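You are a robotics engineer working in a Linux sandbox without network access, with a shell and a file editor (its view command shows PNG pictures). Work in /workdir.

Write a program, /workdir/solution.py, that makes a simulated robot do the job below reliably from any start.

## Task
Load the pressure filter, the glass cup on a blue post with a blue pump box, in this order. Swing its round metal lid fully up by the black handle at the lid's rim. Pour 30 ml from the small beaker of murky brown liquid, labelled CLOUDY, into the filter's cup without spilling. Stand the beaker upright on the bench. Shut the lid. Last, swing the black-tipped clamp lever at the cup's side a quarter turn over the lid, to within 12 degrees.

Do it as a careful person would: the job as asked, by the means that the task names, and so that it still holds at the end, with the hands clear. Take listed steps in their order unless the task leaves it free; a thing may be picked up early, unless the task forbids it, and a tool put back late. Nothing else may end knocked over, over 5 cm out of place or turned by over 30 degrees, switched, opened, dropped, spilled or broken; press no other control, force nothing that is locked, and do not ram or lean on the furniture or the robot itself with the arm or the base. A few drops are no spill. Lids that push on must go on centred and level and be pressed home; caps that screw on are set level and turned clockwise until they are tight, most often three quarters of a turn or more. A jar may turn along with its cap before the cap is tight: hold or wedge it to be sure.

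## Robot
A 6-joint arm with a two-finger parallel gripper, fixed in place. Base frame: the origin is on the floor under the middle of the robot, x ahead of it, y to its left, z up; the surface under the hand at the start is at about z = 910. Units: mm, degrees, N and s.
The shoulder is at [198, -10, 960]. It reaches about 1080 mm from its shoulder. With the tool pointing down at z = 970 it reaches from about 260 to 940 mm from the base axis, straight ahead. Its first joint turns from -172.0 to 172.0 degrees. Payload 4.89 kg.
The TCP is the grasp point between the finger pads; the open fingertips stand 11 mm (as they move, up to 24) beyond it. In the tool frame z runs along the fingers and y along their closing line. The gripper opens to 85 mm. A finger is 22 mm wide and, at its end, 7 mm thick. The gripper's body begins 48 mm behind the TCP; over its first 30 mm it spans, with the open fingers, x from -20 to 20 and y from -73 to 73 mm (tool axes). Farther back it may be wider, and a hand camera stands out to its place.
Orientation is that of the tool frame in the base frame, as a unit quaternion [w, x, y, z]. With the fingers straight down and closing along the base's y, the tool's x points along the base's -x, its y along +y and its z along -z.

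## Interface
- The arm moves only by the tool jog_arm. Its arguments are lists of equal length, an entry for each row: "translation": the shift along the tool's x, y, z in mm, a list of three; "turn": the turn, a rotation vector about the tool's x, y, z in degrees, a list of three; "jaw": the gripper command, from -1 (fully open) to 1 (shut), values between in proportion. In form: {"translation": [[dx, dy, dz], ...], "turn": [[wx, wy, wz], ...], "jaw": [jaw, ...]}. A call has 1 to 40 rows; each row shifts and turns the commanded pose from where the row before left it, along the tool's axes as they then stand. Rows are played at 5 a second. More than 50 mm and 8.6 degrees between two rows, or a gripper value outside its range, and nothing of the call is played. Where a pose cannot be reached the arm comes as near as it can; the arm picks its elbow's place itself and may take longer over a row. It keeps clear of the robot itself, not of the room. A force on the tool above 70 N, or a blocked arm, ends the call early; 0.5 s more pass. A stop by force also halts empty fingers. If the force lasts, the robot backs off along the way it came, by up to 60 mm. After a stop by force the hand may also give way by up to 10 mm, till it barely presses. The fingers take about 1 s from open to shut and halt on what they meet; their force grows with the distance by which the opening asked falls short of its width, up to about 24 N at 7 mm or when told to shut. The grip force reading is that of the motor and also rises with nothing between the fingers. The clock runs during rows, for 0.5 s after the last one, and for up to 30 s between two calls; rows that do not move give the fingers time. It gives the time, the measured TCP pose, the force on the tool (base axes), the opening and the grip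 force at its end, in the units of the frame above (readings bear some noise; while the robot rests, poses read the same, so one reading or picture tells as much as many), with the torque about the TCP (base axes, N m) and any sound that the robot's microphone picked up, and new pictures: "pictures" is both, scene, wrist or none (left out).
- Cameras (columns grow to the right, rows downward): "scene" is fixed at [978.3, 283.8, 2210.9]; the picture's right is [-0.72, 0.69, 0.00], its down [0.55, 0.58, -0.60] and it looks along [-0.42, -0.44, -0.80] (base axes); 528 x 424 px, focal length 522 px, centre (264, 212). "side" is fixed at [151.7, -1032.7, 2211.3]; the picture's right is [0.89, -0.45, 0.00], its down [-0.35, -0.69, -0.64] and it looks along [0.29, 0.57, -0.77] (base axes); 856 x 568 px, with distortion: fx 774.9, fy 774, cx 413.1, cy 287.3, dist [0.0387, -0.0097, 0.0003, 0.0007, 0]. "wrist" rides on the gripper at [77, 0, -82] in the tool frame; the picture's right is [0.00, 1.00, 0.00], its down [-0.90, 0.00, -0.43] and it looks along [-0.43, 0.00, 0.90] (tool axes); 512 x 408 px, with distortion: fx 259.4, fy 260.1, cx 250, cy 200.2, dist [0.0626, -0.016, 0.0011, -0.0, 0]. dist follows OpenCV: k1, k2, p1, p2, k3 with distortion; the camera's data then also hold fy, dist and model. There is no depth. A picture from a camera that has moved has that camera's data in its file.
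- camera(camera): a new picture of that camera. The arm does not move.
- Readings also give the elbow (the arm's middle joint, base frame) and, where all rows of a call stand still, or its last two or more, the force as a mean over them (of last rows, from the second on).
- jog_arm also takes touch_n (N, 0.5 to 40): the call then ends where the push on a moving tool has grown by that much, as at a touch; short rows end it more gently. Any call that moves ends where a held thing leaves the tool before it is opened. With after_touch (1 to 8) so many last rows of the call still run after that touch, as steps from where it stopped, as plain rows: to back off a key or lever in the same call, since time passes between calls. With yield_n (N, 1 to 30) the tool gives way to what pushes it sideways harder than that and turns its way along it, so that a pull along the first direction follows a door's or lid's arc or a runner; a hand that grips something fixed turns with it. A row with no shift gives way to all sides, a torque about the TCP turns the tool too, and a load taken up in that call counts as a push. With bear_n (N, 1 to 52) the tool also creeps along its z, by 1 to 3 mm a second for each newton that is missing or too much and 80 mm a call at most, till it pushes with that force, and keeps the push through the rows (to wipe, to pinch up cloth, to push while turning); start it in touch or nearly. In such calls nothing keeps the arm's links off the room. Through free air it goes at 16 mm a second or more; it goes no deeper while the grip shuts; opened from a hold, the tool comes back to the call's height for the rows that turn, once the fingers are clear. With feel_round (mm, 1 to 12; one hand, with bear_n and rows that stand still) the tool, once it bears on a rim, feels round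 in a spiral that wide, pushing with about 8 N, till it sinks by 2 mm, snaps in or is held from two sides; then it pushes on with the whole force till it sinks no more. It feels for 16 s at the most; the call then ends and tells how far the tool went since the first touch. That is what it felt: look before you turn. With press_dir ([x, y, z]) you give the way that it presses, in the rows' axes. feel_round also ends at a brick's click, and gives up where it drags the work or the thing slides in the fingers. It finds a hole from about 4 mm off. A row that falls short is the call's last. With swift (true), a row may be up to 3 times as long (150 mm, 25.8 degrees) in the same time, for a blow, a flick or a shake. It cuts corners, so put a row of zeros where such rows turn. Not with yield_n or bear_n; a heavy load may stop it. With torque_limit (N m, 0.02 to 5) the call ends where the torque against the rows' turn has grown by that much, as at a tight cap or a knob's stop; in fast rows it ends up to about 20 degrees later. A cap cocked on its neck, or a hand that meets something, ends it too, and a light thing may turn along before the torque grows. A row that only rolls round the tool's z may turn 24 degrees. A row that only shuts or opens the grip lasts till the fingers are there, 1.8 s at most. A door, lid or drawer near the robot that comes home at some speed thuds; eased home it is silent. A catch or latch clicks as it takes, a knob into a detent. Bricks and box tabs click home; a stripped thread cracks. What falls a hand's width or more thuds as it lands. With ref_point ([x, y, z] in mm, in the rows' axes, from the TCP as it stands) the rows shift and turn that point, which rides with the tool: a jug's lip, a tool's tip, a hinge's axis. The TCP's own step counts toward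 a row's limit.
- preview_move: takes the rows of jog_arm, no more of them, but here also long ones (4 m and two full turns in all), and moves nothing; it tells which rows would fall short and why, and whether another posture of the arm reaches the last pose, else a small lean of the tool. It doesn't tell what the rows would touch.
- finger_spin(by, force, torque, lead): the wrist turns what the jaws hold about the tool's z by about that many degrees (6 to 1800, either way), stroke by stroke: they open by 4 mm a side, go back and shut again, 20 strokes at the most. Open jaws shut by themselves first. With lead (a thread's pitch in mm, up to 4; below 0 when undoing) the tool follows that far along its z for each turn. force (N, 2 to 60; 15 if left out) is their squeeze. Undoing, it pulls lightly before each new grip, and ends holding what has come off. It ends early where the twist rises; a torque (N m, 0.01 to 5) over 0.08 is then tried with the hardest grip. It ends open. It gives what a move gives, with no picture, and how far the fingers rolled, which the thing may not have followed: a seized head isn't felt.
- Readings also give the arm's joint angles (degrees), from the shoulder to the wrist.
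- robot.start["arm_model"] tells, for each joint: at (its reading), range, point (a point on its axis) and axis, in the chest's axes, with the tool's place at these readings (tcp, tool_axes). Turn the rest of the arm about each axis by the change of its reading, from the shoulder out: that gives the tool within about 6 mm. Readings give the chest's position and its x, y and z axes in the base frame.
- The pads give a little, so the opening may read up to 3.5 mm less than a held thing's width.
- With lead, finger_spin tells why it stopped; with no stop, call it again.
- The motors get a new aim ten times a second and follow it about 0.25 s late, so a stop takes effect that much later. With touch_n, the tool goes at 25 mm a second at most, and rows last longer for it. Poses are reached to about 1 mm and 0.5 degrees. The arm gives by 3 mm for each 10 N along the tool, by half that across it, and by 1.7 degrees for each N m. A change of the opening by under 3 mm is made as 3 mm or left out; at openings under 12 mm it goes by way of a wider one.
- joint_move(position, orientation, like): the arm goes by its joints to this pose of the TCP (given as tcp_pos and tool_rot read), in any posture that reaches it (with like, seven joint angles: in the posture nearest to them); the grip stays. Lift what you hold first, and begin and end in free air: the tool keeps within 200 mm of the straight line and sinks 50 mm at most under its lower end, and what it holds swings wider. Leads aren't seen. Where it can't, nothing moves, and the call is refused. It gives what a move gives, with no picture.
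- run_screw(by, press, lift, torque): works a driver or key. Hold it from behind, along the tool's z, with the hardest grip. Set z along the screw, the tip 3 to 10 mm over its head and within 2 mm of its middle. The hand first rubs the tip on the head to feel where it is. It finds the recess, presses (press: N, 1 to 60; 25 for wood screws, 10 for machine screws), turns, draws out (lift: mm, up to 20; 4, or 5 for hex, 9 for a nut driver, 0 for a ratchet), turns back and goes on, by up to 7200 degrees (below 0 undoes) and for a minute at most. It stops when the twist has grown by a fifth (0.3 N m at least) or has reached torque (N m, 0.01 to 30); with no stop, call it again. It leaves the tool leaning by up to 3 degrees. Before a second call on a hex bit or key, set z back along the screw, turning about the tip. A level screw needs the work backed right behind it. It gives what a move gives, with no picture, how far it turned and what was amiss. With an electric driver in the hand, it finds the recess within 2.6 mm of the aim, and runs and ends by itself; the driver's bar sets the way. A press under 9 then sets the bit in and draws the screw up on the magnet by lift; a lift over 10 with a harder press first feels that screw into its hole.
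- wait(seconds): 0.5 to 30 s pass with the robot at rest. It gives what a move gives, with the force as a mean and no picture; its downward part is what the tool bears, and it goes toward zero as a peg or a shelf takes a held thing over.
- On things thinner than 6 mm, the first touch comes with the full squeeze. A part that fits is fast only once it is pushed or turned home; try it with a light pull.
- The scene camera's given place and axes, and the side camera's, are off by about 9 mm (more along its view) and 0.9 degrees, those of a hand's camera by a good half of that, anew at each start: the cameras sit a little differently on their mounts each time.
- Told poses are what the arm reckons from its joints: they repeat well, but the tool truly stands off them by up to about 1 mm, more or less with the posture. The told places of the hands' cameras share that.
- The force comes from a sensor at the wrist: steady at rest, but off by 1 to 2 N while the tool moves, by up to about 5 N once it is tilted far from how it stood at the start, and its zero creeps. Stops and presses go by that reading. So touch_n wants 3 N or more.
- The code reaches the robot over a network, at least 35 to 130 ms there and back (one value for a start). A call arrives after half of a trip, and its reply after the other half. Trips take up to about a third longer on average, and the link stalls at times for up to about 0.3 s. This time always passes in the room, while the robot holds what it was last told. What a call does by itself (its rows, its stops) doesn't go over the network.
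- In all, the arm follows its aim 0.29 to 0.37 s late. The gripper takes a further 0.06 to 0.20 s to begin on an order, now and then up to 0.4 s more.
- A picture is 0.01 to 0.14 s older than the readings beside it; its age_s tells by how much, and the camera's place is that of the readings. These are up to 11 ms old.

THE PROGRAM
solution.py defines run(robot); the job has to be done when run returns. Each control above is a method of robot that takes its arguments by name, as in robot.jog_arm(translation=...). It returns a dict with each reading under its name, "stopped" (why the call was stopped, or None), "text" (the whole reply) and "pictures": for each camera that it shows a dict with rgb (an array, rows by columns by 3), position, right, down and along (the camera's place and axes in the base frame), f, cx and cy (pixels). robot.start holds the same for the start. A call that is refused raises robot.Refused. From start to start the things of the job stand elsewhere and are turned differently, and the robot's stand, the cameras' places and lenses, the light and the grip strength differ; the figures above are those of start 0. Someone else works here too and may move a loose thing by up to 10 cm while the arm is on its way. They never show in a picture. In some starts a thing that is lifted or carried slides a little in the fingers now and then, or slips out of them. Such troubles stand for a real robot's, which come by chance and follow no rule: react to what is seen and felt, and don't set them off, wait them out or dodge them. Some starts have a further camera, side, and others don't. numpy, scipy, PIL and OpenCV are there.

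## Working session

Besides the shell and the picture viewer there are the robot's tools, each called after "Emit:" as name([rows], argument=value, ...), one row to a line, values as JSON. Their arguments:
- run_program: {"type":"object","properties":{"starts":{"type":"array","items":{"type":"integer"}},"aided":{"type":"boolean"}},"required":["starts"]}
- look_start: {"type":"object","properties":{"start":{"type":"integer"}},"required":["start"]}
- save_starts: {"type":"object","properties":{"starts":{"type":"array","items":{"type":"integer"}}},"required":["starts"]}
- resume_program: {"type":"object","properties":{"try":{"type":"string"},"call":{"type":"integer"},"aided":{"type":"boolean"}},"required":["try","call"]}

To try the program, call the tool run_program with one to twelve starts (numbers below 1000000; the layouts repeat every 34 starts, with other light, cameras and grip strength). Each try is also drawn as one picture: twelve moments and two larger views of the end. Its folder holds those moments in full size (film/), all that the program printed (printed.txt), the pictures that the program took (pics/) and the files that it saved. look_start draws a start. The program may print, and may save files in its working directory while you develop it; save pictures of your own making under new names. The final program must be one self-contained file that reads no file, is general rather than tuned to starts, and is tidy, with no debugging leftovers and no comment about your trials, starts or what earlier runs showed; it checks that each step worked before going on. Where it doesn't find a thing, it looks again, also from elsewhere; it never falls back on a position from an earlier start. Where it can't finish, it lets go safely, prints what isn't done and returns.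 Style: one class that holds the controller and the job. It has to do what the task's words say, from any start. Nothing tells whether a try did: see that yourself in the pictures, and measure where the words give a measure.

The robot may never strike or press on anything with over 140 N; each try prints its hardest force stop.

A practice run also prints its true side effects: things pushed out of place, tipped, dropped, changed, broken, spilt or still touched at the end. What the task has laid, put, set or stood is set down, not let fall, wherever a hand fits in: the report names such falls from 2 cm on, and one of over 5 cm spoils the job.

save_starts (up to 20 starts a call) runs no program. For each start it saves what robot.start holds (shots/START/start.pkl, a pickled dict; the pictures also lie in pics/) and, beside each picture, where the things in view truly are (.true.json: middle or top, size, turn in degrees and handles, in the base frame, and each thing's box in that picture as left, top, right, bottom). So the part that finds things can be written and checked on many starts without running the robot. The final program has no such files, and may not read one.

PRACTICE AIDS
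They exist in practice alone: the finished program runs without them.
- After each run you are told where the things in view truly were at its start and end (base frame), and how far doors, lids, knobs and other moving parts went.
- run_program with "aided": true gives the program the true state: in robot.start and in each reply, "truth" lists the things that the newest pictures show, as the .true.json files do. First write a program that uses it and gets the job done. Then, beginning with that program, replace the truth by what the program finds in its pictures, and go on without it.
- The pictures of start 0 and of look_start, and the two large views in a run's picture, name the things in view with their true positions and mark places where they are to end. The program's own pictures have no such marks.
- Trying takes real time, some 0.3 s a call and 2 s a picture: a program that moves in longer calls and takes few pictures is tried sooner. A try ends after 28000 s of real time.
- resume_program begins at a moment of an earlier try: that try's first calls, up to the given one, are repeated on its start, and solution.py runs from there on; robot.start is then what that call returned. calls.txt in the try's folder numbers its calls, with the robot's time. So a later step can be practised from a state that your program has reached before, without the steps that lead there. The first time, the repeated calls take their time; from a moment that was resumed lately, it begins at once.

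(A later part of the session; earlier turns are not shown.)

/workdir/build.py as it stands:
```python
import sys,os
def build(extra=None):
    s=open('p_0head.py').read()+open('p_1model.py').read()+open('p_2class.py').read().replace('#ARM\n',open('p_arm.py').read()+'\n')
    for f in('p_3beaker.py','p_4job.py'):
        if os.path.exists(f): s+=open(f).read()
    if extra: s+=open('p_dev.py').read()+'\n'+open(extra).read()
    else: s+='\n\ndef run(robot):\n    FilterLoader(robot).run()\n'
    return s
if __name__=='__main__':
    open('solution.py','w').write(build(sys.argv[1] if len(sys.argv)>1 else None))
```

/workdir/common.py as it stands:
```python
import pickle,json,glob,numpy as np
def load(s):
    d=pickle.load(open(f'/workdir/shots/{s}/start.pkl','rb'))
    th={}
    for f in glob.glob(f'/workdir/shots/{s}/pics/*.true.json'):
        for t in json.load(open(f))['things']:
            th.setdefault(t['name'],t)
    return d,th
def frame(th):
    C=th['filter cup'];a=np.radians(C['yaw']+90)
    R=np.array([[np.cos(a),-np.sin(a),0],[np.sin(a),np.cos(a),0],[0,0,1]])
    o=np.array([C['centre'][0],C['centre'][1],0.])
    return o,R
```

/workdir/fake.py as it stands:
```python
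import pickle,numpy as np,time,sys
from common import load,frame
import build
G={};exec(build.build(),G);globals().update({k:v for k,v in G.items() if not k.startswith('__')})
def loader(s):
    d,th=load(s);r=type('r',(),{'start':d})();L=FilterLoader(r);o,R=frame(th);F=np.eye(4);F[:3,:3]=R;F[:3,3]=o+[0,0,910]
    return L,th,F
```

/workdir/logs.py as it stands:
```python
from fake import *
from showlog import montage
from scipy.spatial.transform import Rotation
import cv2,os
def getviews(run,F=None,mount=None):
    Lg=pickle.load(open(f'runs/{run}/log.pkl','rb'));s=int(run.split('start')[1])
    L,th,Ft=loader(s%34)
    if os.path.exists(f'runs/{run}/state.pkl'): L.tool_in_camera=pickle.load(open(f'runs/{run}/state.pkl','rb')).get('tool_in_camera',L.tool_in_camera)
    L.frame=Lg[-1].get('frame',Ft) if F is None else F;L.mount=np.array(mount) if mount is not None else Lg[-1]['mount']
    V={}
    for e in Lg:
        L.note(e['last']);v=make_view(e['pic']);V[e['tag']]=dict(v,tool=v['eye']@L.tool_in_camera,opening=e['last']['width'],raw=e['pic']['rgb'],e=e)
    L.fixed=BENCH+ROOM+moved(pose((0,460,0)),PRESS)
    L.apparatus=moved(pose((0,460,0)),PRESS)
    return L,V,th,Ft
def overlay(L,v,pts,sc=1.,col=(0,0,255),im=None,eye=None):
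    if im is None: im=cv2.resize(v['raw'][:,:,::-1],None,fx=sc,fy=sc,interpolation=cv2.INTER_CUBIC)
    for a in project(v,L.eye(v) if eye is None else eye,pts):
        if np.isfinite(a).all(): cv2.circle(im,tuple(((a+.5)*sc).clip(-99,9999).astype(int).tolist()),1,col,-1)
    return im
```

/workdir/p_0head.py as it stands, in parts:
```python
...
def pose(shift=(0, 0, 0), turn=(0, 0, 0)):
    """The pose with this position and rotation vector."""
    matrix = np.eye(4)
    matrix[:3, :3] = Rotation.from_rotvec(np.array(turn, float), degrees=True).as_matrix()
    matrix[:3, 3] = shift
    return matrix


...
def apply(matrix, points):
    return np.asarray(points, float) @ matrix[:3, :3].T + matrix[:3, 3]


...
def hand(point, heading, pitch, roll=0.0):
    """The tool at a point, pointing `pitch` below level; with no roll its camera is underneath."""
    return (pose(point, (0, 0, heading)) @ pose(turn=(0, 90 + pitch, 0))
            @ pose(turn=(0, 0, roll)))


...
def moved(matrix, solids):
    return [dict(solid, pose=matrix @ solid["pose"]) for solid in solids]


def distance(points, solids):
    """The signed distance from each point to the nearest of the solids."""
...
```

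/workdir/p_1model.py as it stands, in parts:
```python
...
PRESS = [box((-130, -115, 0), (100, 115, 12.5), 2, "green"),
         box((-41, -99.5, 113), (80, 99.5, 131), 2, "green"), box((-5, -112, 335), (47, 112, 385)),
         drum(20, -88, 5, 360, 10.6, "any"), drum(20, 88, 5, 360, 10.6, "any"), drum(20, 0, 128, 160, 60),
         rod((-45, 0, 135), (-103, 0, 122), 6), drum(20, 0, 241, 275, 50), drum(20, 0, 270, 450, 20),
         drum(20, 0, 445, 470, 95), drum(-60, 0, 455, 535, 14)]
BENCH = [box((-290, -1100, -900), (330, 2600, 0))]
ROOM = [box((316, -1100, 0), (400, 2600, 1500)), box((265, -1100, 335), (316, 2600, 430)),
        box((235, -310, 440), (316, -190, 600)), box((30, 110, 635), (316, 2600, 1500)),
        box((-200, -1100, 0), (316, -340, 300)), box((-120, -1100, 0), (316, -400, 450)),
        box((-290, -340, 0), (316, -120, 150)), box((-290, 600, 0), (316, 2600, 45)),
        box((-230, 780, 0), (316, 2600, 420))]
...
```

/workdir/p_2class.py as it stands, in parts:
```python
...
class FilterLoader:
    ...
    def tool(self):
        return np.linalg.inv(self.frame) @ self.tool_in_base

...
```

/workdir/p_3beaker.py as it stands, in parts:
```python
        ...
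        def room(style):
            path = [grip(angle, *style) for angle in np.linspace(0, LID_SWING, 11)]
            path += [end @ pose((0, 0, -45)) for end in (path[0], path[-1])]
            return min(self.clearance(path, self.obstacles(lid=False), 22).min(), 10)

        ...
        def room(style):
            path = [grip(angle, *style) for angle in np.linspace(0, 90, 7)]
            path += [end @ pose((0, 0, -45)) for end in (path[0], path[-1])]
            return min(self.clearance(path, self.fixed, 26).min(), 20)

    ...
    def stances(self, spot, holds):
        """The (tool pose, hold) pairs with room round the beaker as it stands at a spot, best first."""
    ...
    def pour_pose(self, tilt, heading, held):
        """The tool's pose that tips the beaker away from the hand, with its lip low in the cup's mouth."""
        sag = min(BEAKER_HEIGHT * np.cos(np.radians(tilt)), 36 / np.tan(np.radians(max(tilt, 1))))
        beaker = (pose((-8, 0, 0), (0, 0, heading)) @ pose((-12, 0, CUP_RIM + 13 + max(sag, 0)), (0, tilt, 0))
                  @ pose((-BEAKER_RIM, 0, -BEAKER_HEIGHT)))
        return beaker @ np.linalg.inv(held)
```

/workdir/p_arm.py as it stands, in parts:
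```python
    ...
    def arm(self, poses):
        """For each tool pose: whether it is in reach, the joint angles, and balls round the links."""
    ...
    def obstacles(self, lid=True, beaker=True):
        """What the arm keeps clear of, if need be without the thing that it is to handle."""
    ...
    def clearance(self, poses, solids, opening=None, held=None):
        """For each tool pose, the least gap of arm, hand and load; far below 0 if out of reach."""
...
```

View /workdir/v/m.png

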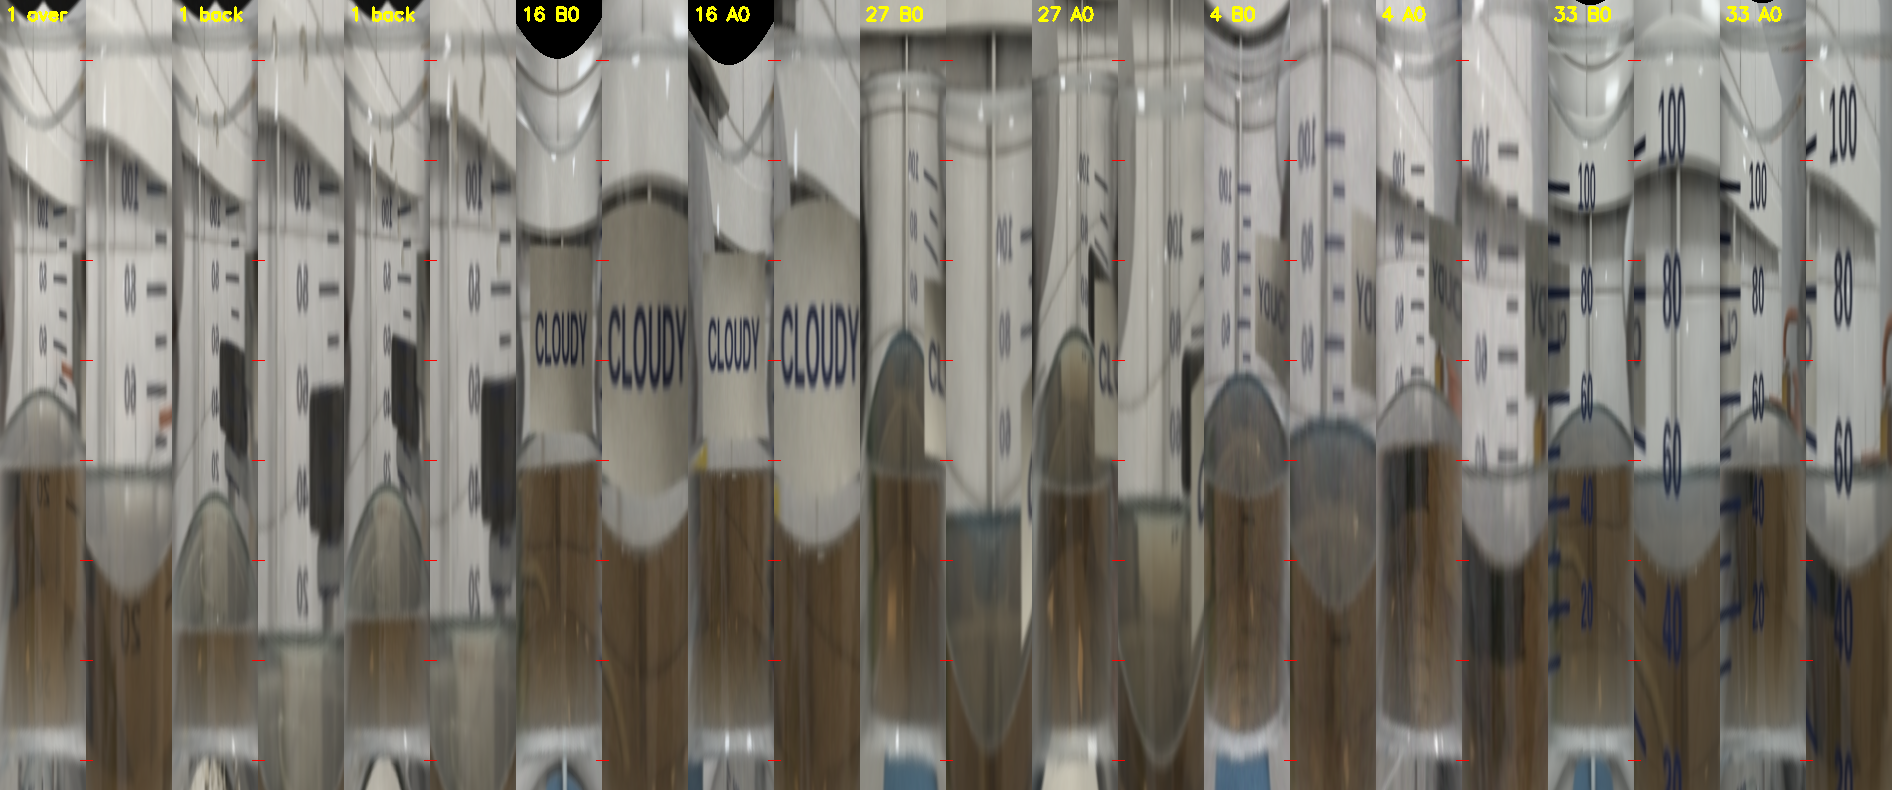

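```bash
cd /workdir
cat > t10.py <<'EOF'
from fake import *
def kept(t,H=67.5,r=24.7):
    x=np.linspace(-r,r,401)[1:-1];return (np.clip(H-(r-x)*np.tan(np.radians(t)),0,None)*2*np.sqrt(r*r-x*x)).sum()*(x[1]-x[0])/1000
print([(t,round(kept(t),1)) for t in (55,58,60,61,62,65,68,70,72,74,75,76,77,78,80,82,84)])
holds = [pose((0, 0, 6)) @ np.linalg.inv(hand((0, 0, z), 0, p)) for p,z in ((45,43),(50,39.5),(55,35),(60,30))]
for s in (4,13,15,18,23,27,31,33):
    L,th,F=loader(s);L.frame=F;L.lid=100
    L.fixed=BENCH+ROOM+moved(pose((0,460,0)),PRESS)
    L.beaker=apply(np.linalg.inv(F),th['small beaker']['centre'])*[1,1,0];o=[]
    for h in holds:
        st=L.stances(L.beaker,[h])
        if not st: o.append('-');continue
        g=st[0][0];room=lambda hd:L.clearance([L.pour_pose(t,hd,h) for t in (0,20,40,60,70,80,84)],L.obstacles(),53,h).min();hd=max(range(-120,31,5),key=room)
        o.append(f"h{np.degrees(np.arctan2(g[1,2],g[0,2])):.0f} gap {L.clearance([g],L.obstacles(beaker=False),72)[0]:.0f} pour {hd} {room(hd):.0f}")
    print(s,L.beaker[:2].round(),o)
    if s==27:
        for hd in (-24,-18,-12,-6,0):
            g=pose(L.beaker,(0,0,hd))@np.linalg.inv(holds[0]);f,J,c,r=L.arm([g]);dd=distance(c[0],L.obstacles(beaker=False))-r;print(hd,f,J.round(),dd.argmin(),dd.min().round(),c[0][dd.argmin()].round())
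EOF
python3 t10.py
```

```text
[(55, np.float64(61.8)), (58, np.float64(54.4)), (60, np.float64(49.5)), (61, np.float64(47.1)), (62, np.float64(44.8)), (65, np.float64(37.9)), (68, np.float64(31.4)), (70, np.float64(27.2)), (72, np.float64(23.3)), (74, np.float64(19.6)), (75, np.float64(17.8)), (76, np.float64(16.1)), (77, np.float64(14.5)), (78, np.float64(12.8)), (80, np.float64(9.8)), (82, np.float64(7.1)), (84, np.float64(4.6))]
4 [128. 325.] ['h45 gap 17 pour -60 13', 'h48 gap 14 pour -55 13', 'h51 gap 10 pour -50 7', 'h57 gap 5 pour -55 3']
13 [ 53. 287.] ['h15 gap 17 pour -60 13', 'h15 gap 17 pour -55 13', 'h15 gap 12 pour -50 7', 'h15 gap 10 pour -55 3']
15 [ 77. 303.] ['h30 gap 15 pour -60 13', 'h33 gap 16 pour -55 13', 'h36 gap 14 pour -50 7', 'h45 gap 14 pour -55 3']
18 [146. 235.] ['h-12 gap 15 pour -60 13', 'h-12 gap 14 pour -55 13', 'h-15 gap 16 pour -60 5', 'h-15 gap 14 pour -65 -1']
23 [-13. 227.] ['h-18 gap 15 pour -60 13', 'h-18 gap 14 pour -55 13', 'h-21 gap 15 pour -60 5', 'h-24 gap 16 pour -60 1']
27 [156. 237.] ['-', 'h-24 gap 8 pour -55 13', 'h-12 gap 15 pour -50 7', 'h-12 gap 14 pour -55 3']
-24 [ True] [[-35.  38.  88. 166. 113.  26.]] 18 -5.0 [-54. 150. 155.]
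-18 [ True] [[-36.  37.  90. 169. 108.  20.]] 18 -5.0 [-62. 135. 152.]
-12 [ True] [[-38.  36.  92. 171. 103.  14.]] 18 -4.0 [-69. 119. 150.]
-6 [ True] [[-40.  36.  93. 173.  98.   8.]] 18 -1.0 [-75. 102. 148.]
0 [ True] [[-41.  35.  94. 174.  93.   3.]] 17 1.0 [-81. 105. 148.]
31 [119. 240.] ['h-9 gap 16 pour -65 13', 'h-9 gap 16 pour -70 10', 'h-9 gap 15 pour -70 2', 'h-12 gap 17 pour -105 -2']
33 [-24. 204.] ['h-60 gap 15 pour -60 13', 'h-60 gap 15 pour -55 13', 'h-60 gap 15 pour -55 7', 'h-60 gap 15 pour -60 1']
```

```bash
cd /workdir && ls && wc -l p_*.py && cat p_0head.py
```

```text
ba0.py
build.py
common.py
devlib.py
envfit.py
fake.py
fit0.py
geo.py
logs.py
lv.py
mont.py
p_0head.py
p_1model.py
p_2class.py
p_3beaker.py
p_arm.py
p_dev.py
pics
runs
shots
showlog.py
solution.py
start0
summ.py
t1.py
t10.py
t2.py
t3.py
t4.py
t5.py
t6.py
t7.py
t8.py
t9.py
v
x1.py
x2.py
x3.py
x4.py
x5.py
  221 p_0head.py
   89 p_1model.py
  285 p_2class.py
  226 p_3beaker.py
  120 p_arm.py
   39 p_dev.py
  980 total
"""Load the pressure filter: open its lid, pour in 30 ml from the beaker, shut and clamp it.

Units are mm, degrees, N and ml.  A pose is a 4 x 4 matrix.  The filter's frame has its origin on
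the bench under the middle of the cup, x towards the lid's hinge, y towards the pump box and z up.
"""
import cv2
import numpy as np
from scipy.optimize import brentq, least_squares
from scipy.spatial.transform import Rotation


def pose(shift=(0, 0, 0), turn=(0, 0, 0)):
    """The pose with this position and rotation vector."""
    matrix = np.eye(4)
    matrix[:3, :3] = Rotation.from_rotvec(np.array(turn, float), degrees=True).as_matrix()
    matrix[:3, 3] = shift
    return matrix


def turn_of(matrix):
    """The rotation vector of a pose."""
    return Rotation.from_matrix(matrix[:3, :3]).as_rotvec(degrees=True)


def about(point, turn):
    """The motion that turns about an axis through this point."""
    return pose(point, turn) @ pose(-np.array(point, float))


def apply(matrix, points):
    return np.asarray(points, float) @ matrix[:3, :3].T + matrix[:3, 3]


def unit(vectors):
    return vectors / np.maximum(np.linalg.norm(vectors, axis=-1, keepdims=True), 1e-9)


def hand(point, heading, pitch, roll=0.0):
    """The tool at a point, pointing `pitch` below level; with no roll its camera is underneath."""
    return (pose(point, (0, 0, heading)) @ pose(turn=(0, 90 + pitch, 0))
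            @ pose(turn=(0, 0, roll)))


def circle(radius, height, count=48):
    """Points and tangents of a level circle about the z axis."""
    angle = np.linspace(0, 2 * np.pi, count, endpoint=False)
    cos, sin, zero = np.cos(angle), np.sin(angle), np.zeros(count)
    return np.c_[radius * cos, radius * sin, zero + height], np.c_[-sin, cos, zero]


def box(low, high, rounding=0.0, look=None):
    """A solid is a box, swollen by `radius` in its own x and y and by `rounding` all round."""
    low, high = np.array(low, float), np.array(high, float)
    return dict(pose=pose((low + high) / 2), half=(high - low) / 2 - rounding, radius=0.0,
                rounding=rounding, look=look)


def drum(x, y, bottom, top, radius, look=None):
    return dict(pose=pose((x, y, (bottom + top) / 2)), half=np.array([0, 0, (top - bottom) / 2]),
                radius=radius, rounding=0.0, look=look)


def rod(start, end, radius, look=None):
    start, end = np.array(start, float), np.array(end, float)
    frame = pose((start + end) / 2)
    frame[:3, :3] = Rotation.align_vectors([end - start], [[0, 0, 1]])[0].as_matrix()
    return dict(pose=frame, half=np.array([0, 0, np.linalg.norm(end - start) / 2]), radius=0.0,
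                rounding=radius, look=look)


def moved(matrix, solids):
    return [dict(solid, pose=matrix @ solid["pose"]) for solid in solids]


def distance(points, solids):
    """The signed distance from each point to the nearest of the solids."""
    nearest = np.full(points.shape[:-1], np.inf)
    for solid in solids:
        over = np.abs((points - solid["pose"][:3, 3]) @ solid["pose"][:3, :3]) - solid["half"]
        x, y, z = over[..., 0], over[..., 1], over[..., 2]
        flat = (np.hypot(np.maximum(x, 0), np.maximum(y, 0)) + np.minimum(np.maximum(x, y), 0)
                - solid["radius"])
        full = np.hypot(np.maximum(flat, 0), np.maximum(z, 0)) + np.minimum(np.maximum(flat, z), 0)
        nearest = np.minimum(nearest, full - solid["rounding"])
    return nearest


def hidden(points, eye, solids):
    """Which of the points have a solid between them and the eye."""
    steps = np.r_[np.arange(1.5, 20, 1.5), np.arange(20, 260, 4)]
    towards = unit(eye - points)
    return distance(points[:, None] + towards[:, None] * steps[:, None], solids).min(1) < -0.3


def outline(solids, eye, spacing=4.0):
    """The visible edges of the solids that have a look: points, outward directions and looks."""
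    found = []
    for solid in (s for s in solids if s["look"]):
        half, frame, lines = solid["half"], solid["pose"], []
        for axis in np.flatnonzero(half > 0):
            count = int(np.clip(2 * half[axis] / spacing, 2, 16))
            along = np.eye(3)[axis]
            run = np.linspace(-1, 1, 2 * count + 1)[1::2, None] * along * half[axis]
            corners = {tuple(half * (1 - along) * np.roll([0, a, b], axis) + 0.0)
                       for a in (-1, 1) for b in (-1, 1)}
            lines += [(run + corner, np.tile(along, (count, 1)),
                       solid["radius"] + solid["rounding"]) for corner in corners]
        if solid["radius"]:
            lines += [(*circle(solid["radius"], z), 0.0) for z in (-half[2], half[2])]
        for points, tangents, radius in lines:
            points, tangents = apply(frame, points), tangents @ frame[:3, :3].T
            sight = points - eye
            across = unit(np.cross(tangents, sight))
            reach = np.linalg.norm(np.cross(tangents, sight), axis=1, keepdims=True)
            lean = radius / np.maximum(reach, radius + 1)
            back = unit(np.cross(tangents, across))
            for side in (-1, 1):
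                out = side * across * np.sqrt(1 - lean ** 2) + back * lean
                rim = points + radius * out
                free = ~hidden(rim + out, eye, solids) & (distance(rim + out, solids) > 0.3)
                free &= ~hidden(rim + 0.1 * out, eye, solids)
                found += [(p, o, solid["look"]) for p, o in zip(rim[free], out[free])]
    points, outward, looks = zip(*found) if found else ((), (), ())
    return np.reshape(points, (-1, 3)), np.reshape(outward, (-1, 3)), np.array(looks, str)


def project(view, eye, points):
    """The pixels of the points for this picture's lens at the pose `eye`; NaN behind it."""
    local = (np.asarray(points, float) - eye[:3, 3]) @ eye[:3, :3]
    depth = np.where(local[..., 2] > 1, local[..., 2], np.nan)
    x, y = local[..., 0] / depth, local[..., 1] / depth
    k1, k2, p1, p2, k3 = view["dist"]
    r2 = np.minimum(x * x + y * y, 3.0)
    gain = 1 + r2 * (k1 + r2 * (k2 + r2 * k3))
    return np.stack([x * gain + 2 * p1 * x * y + p2 * (r2 + 2 * x * x),
                     y * gain + p1 * (r2 + 2 * y * y) + 2 * p2 * x * y],
                    -1) * view["focal"] + view["centre"]


def sample(image, pixels):
    """The image's values at the pixels; NaN outside it."""
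    flat = np.nan_to_num(pixels.reshape(-1, 2), nan=-9.0).clip(-9, 9999).astype(np.float32)
    count = len(flat)
    flat = np.pad(flat, ((0, 1024 - count % 1024), (0, 0))).reshape(-1, 1024, 2)
    values = cv2.remap(image, flat, None, cv2.INTER_LINEAR, borderValue=(np.nan,) * 4)
    return values.reshape(-1, *image.shape[2:])[:count].reshape(pixels.shape[:-1] + image.shape[2:])


def ray_to_level(view, eye, pixel, height):
    """Where the line of sight through a pixel meets a level plane; None if it points upward."""
    ideal = cv2.undistortPoints(((pixel - view["centre"]) / view["focal"]).reshape(1, 1, 2),
                                np.eye(3), view["dist"]).ravel()
    ray = eye[:3, :3] @ np.r_[ideal, 1]
    return eye[:3, 3] + ray * (height - eye[2, 3]) / ray[2] if ray[2] < -0.1 else None


def make_view(picture):
    """A picture with its lens, its camera's pose and a map of how well each pixel has each look."""
    eye = pose(picture["position"])
    eye[:3, :3] = Rotation.from_matrix(
        np.array([picture["right"], picture["down"], picture["along"]]).T).as_matrix()
    rgb = cv2.GaussianBlur(picture["rgb"].astype(np.float32), (0, 0), 0.7)
    log = np.log(rgb + 10)
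    tint = log - log.mean(2, keepdims=True)
    lit = (rgb.min(2) > 50) & (rgb.max(2) < 245)
    plain = tint[lit] if lit.sum() > 500 else tint.reshape(-1, 3)
    cast = np.median(plain, 0)
    for _ in range(3):
        off = np.linalg.norm(plain - cast, axis=1)
        cast = np.median(plain[off <= np.quantile(off, 0.5)], 0)
    red, green, blue = np.moveaxis(tint - cast, 2, 0)
    grey = rgb.mean(2)
    level = np.median(grey[lit]) if lit.any() else 100.0
    maps = dict(blue=np.minimum((blue - red - 0.2) / 0.2, (blue - green) / 0.06),
                green=(np.minimum(green - red, green - blue) - 0.1) / 0.12,
                dark=(0.6 - grey / level) / 0.2,
                brown=np.min([(red - blue - 0.05) / 0.1, (0.65 - red + blue) / 0.1, (red - green + 0.04) / 0.04,
                              (green - blue - 0.01) / 0.04, (1.25 - grey / level) / 0.25], 0))
    return dict(rgb=rgb, grey=grey, log=log - cast.astype(np.float32), eye=eye,
                maps={look: values.clip(0, 1).astype(np.float32) for look, values in maps.items()},
                focal=np.array([picture["f"], picture.get("fy") or picture["f"]], float),
                centre=np.array([picture["cx"], picture["cy"]]) - 0.5,
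                dist=np.zeros(5) if picture.get("dist") is None else np.array(picture["dist"], float))


def band_contrast(grey):
    """How much a pale or dark band stands out; the last axis holds five samples across it."""
    middle, sides = grey[..., 1:4].mean(-1), grey[..., ::4]
    return np.abs(middle - sides.mean(-1)) - 0.35 * np.abs(sides[..., 0] - sides[..., 1])


def across_band(half_width):
    """Where those samples lie, in pixels from the middle of a band."""
    return half_width[..., None] * np.array([-1, -0.6, 0, 0.6, 1]) + np.array([-1.7, 0, 0, 0, 1.7])


def snap_to_edges(view, eye, points, outward, looks, reach):
    """Search across each edge for its look: which are in view and found, their pixels and normals."""
    pixels = project(view, eye, points)
    per_mm = (project(view, eye, points + 0.2 * outward) - pixels) / 0.2
    normals, offsets = unit(per_mm), np.arange(-reach, reach + 0.01, 0.5)

    def profile(image, taps):
        along = offsets[:, None] + taps[..., None, :]
        return sample(image, pixels[:, None, None] + normals[:, None, None] * along[..., None])

    if np.all(looks == "ring"):
        response = band_contrast(profile(view["grey"], across_band(1.1 * np.linalg.norm(per_mm, axis=1))))
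    else:
        rise = np.diff(profile(view["rgb"], np.array([-1.0, 1.0])), axis=2)[:, :, 0]
        responses = dict(dark=rise.mean(2), pale=-rise.mean(2), blue=rise[..., 0] - rise[..., 2],
                         green=(rise[..., 0] + rise[..., 2]) / 2 - rise[..., 1] + 0.2 * rise.mean(2))
        response = np.select([looks[:, None] == look for look in responses], list(responses.values()),
                             np.abs(rise).mean(2))
    seen = np.isfinite(response).all(1)
    response = np.nan_to_num(response)
    best = np.argmax(response * np.exp(-0.5 * (offsets / reach) ** 2), 1).clip(1, len(offsets) - 2)
    before, peak, after = (response[np.arange(len(best)), best + k] for k in (-1, 0, 1))
    bend = np.maximum(2 * peak - before - after, 1e-3)
    shift = offsets[best] + 0.25 * ((after - before) / bend).clip(-2, 2)
    return seen, seen & (peak > 6), pixels + normals * shift[:, None], normals
```

```bash
cd /workdir && cat p_1model.py
```

```text
# The shapes of the apparatus.  A look says how an edge shows in a picture.
HINGE, LID_SWING = np.array([68.0, 0, 240]), 100.0
BAR = np.array([-57.7, 0, 264.3])
KNOB = np.array([0, -63.1, 262.0])
CUP_RIM = 229.0
LID = [drum(0, 0, 230.4, 240, 49.7, "any"), rod(BAR - (0, 16, 0), BAR + (0, 16, 0), 4.3, "dark"),
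       box((43, -11, 236), (68, 11, 243))]
for hand_side in (-1, 1):
    LID += [rod((-39.9, 22 * hand_side, 240), (-53.1, 22 * hand_side, 258), 4.3, "dark"),
            rod((-53.1, 22 * hand_side, 258), BAR + (0, 16 * hand_side, 0), 4.3)]
CLAMP = [box((-17.3, -66.9, 250), (17.3, -59.3, 272.3), 2, "dark"), box((-29, -69, 242), (8, -57, 250))]
STAND = [box((-49.6, 62, 4), (98.4, 159.4, 114), 7, "blue"),
         box((58, -17.8, 4), (85.7, 17.8, 232.2), 3, "blue"),
         drum(0, 0, 176.3, 176.5, 37.9, "pale"), drum(0, 0, 156, 174, 54), drum(0, -63, 160, 245, 6),
         box((-8, -71, 158), (8, -50, 170)), rod((68, -23, 240), (68, 23, 240), 3),
         rod((60, 112, 112), (66, 100, 210), 5), rod((66, 100, 210), (70, 17, 215), 5),
         box((-82, 118, 50), (-50, 133, 70)), box((-80, -79, 0), (121, 170, 4))]
CUP = [drum(0, 0, 174, CUP_RIM, 45)]
PRESS = [box((-130, -115, 0), (100, 115, 12.5), 2, "green"),
         box((-41, -99.5, 113), (80, 99.5, 131), 2, "green"), box((-5, -112, 335), (47, 112, 385)),
         drum(20, -88, 5, 360, 10.6, "any"), drum(20, 88, 5, 360, 10.6, "any"), drum(20, 0, 128, 160, 60),
         rod((-45, 0, 135), (-103, 0, 122), 6), drum(20, 0, 241, 275, 50), drum(20, 0, 270, 450, 20),
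         drum(20, 0, 445, 470, 95), drum(-60, 0, 455, 535, 14)]
BENCH = [box((-290, -1100, -900), (330, 2600, 0))]
ROOM = [box((316, -1100, 0), (400, 2600, 1500)), box((265, -1100, 335), (316, 2600, 430)),
        box((235, -310, 440), (316, -190, 600)), box((30, 110, 635), (316, 2600, 1500)),
        box((-200, -1100, 0), (316, -340, 300)), box((-120, -1100, 0), (316, -400, 450)),
        box((-290, -340, 0), (316, -120, 150)), box((-290, 600, 0), (316, 2600, 45)),
        box((-230, 780, 0), (316, 2600, 420))]
MAST = [drum(-90, -170, 700, 1500, 35), drum(-70, -170, 1480, 1600, 115)]
UNSEEN = [box((-140, 320, 0), (316, 2600, 560))]
BEAKER_HEIGHT, BEAKER_RIM, BEAKER_WIDTH = 71.8, 27.5, 53.0
BEAKER_BALLS = np.array([(*point, 6.0) for height in (6, 26, 46, 67) for point in circle(22, height, 12)[0]])
BENCH_HEIGHT = 910.0
GRIP_HEIGHT, GRIP_OPENING, APPROACH, LIFT = 43.0, 72.0, 70.0, 25.0
CAMERA = np.array([77.0, 0, -82])
MOUNT_SPREAD = [5, 5, 5, 0.6, 0.6, 0.6]


def filter_solids(lid=0.0, clamp=0.0):
    return (STAND + moved(about(HINGE, (0, lid, 0)), LID) + moved(about(KNOB, (0, 0, -clamp)), CLAMP))


def hand_balls(opening):
    """Balls (x, y, z, radius) in the tool's frame that cover the gripper and its camera."""
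    half = opening / 2
    tip = np.interp(opening, [0, 30, 50, 70, 85], [24, 23, 20.5, 16, 11])
    elbow = np.interp(opening, [0, 50, 85], [50, 57, 62])
    balls = [(0, 0, -70, 24), (0, 0, -100, 39), (0, 0, -125, 41), (-50, 0, -85, 21),
             (-50, 0, -110, 21), (84, 0, -97, 26), (58, 0, -112, 16)]
    for side in (-1, 1):
        balls += [(x, side * (half + 3.5), tip - back, 4.5) for x in (-7, 7) for back in (4, 12, 22, 32)]
        balls += [(0, side * (half + 11), tip - 28, 9), (0, side * (half + 14), tip - 45, 14),
                  (0, side * (half + 14 + elbow) / 2, tip / 2 - 58, 15), (0, side * elbow, -78, 14),
                  (0, side * 30, -72, 22), (0, side * 38, -95, 18)]
    return np.array(balls, float)


def between(start, end, step=20.0, turn=4.0):
    """Poses along the straight way from one pose to another, without the first."""
    swing = turn_of(np.linalg.inv(start) @ end)
    shift = end[:3, 3] - start[:3, 3]
    count = int(np.ceil(max(np.linalg.norm(shift) / step, np.linalg.norm(swing) / turn, 1e-6)))
    return [pose(shift * part) @ start @ pose(turn=swing * part)
            for part in np.arange(1, count + 1) / count]


def densify(poses, step=20.0, turn=4.0):
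    return [poses[0]] + [each for start, end in zip(poses, poses[1:])
                         for each in between(start, end, step, turn)]


def beaker_rings(count):
    """Points and tangents of the beaker's rim and foot, which show as pale or grey bands."""
    rim, foot = circle(BEAKER_RIM, BEAKER_HEIGHT, count), circle(25.9, 2.0, count)
    return np.r_[rim[0], foot[0]], np.r_[rim[1], foot[1]]


def rings_in_sight(points, eye):
    """The whole rim can be seen, but only the near side of the foot."""
    return (points[:, 2] > 10) | (unit(eye[..., :2]) @ points[:, :2].T > 10)


def beaker_edges(eye):
    points, tangents = beaker_rings(64)
    shown = rings_in_sight(points, eye)
    return points[shown], unit(np.cross(tangents, points - eye))[shown], np.full(shown.sum(), "ring")
```

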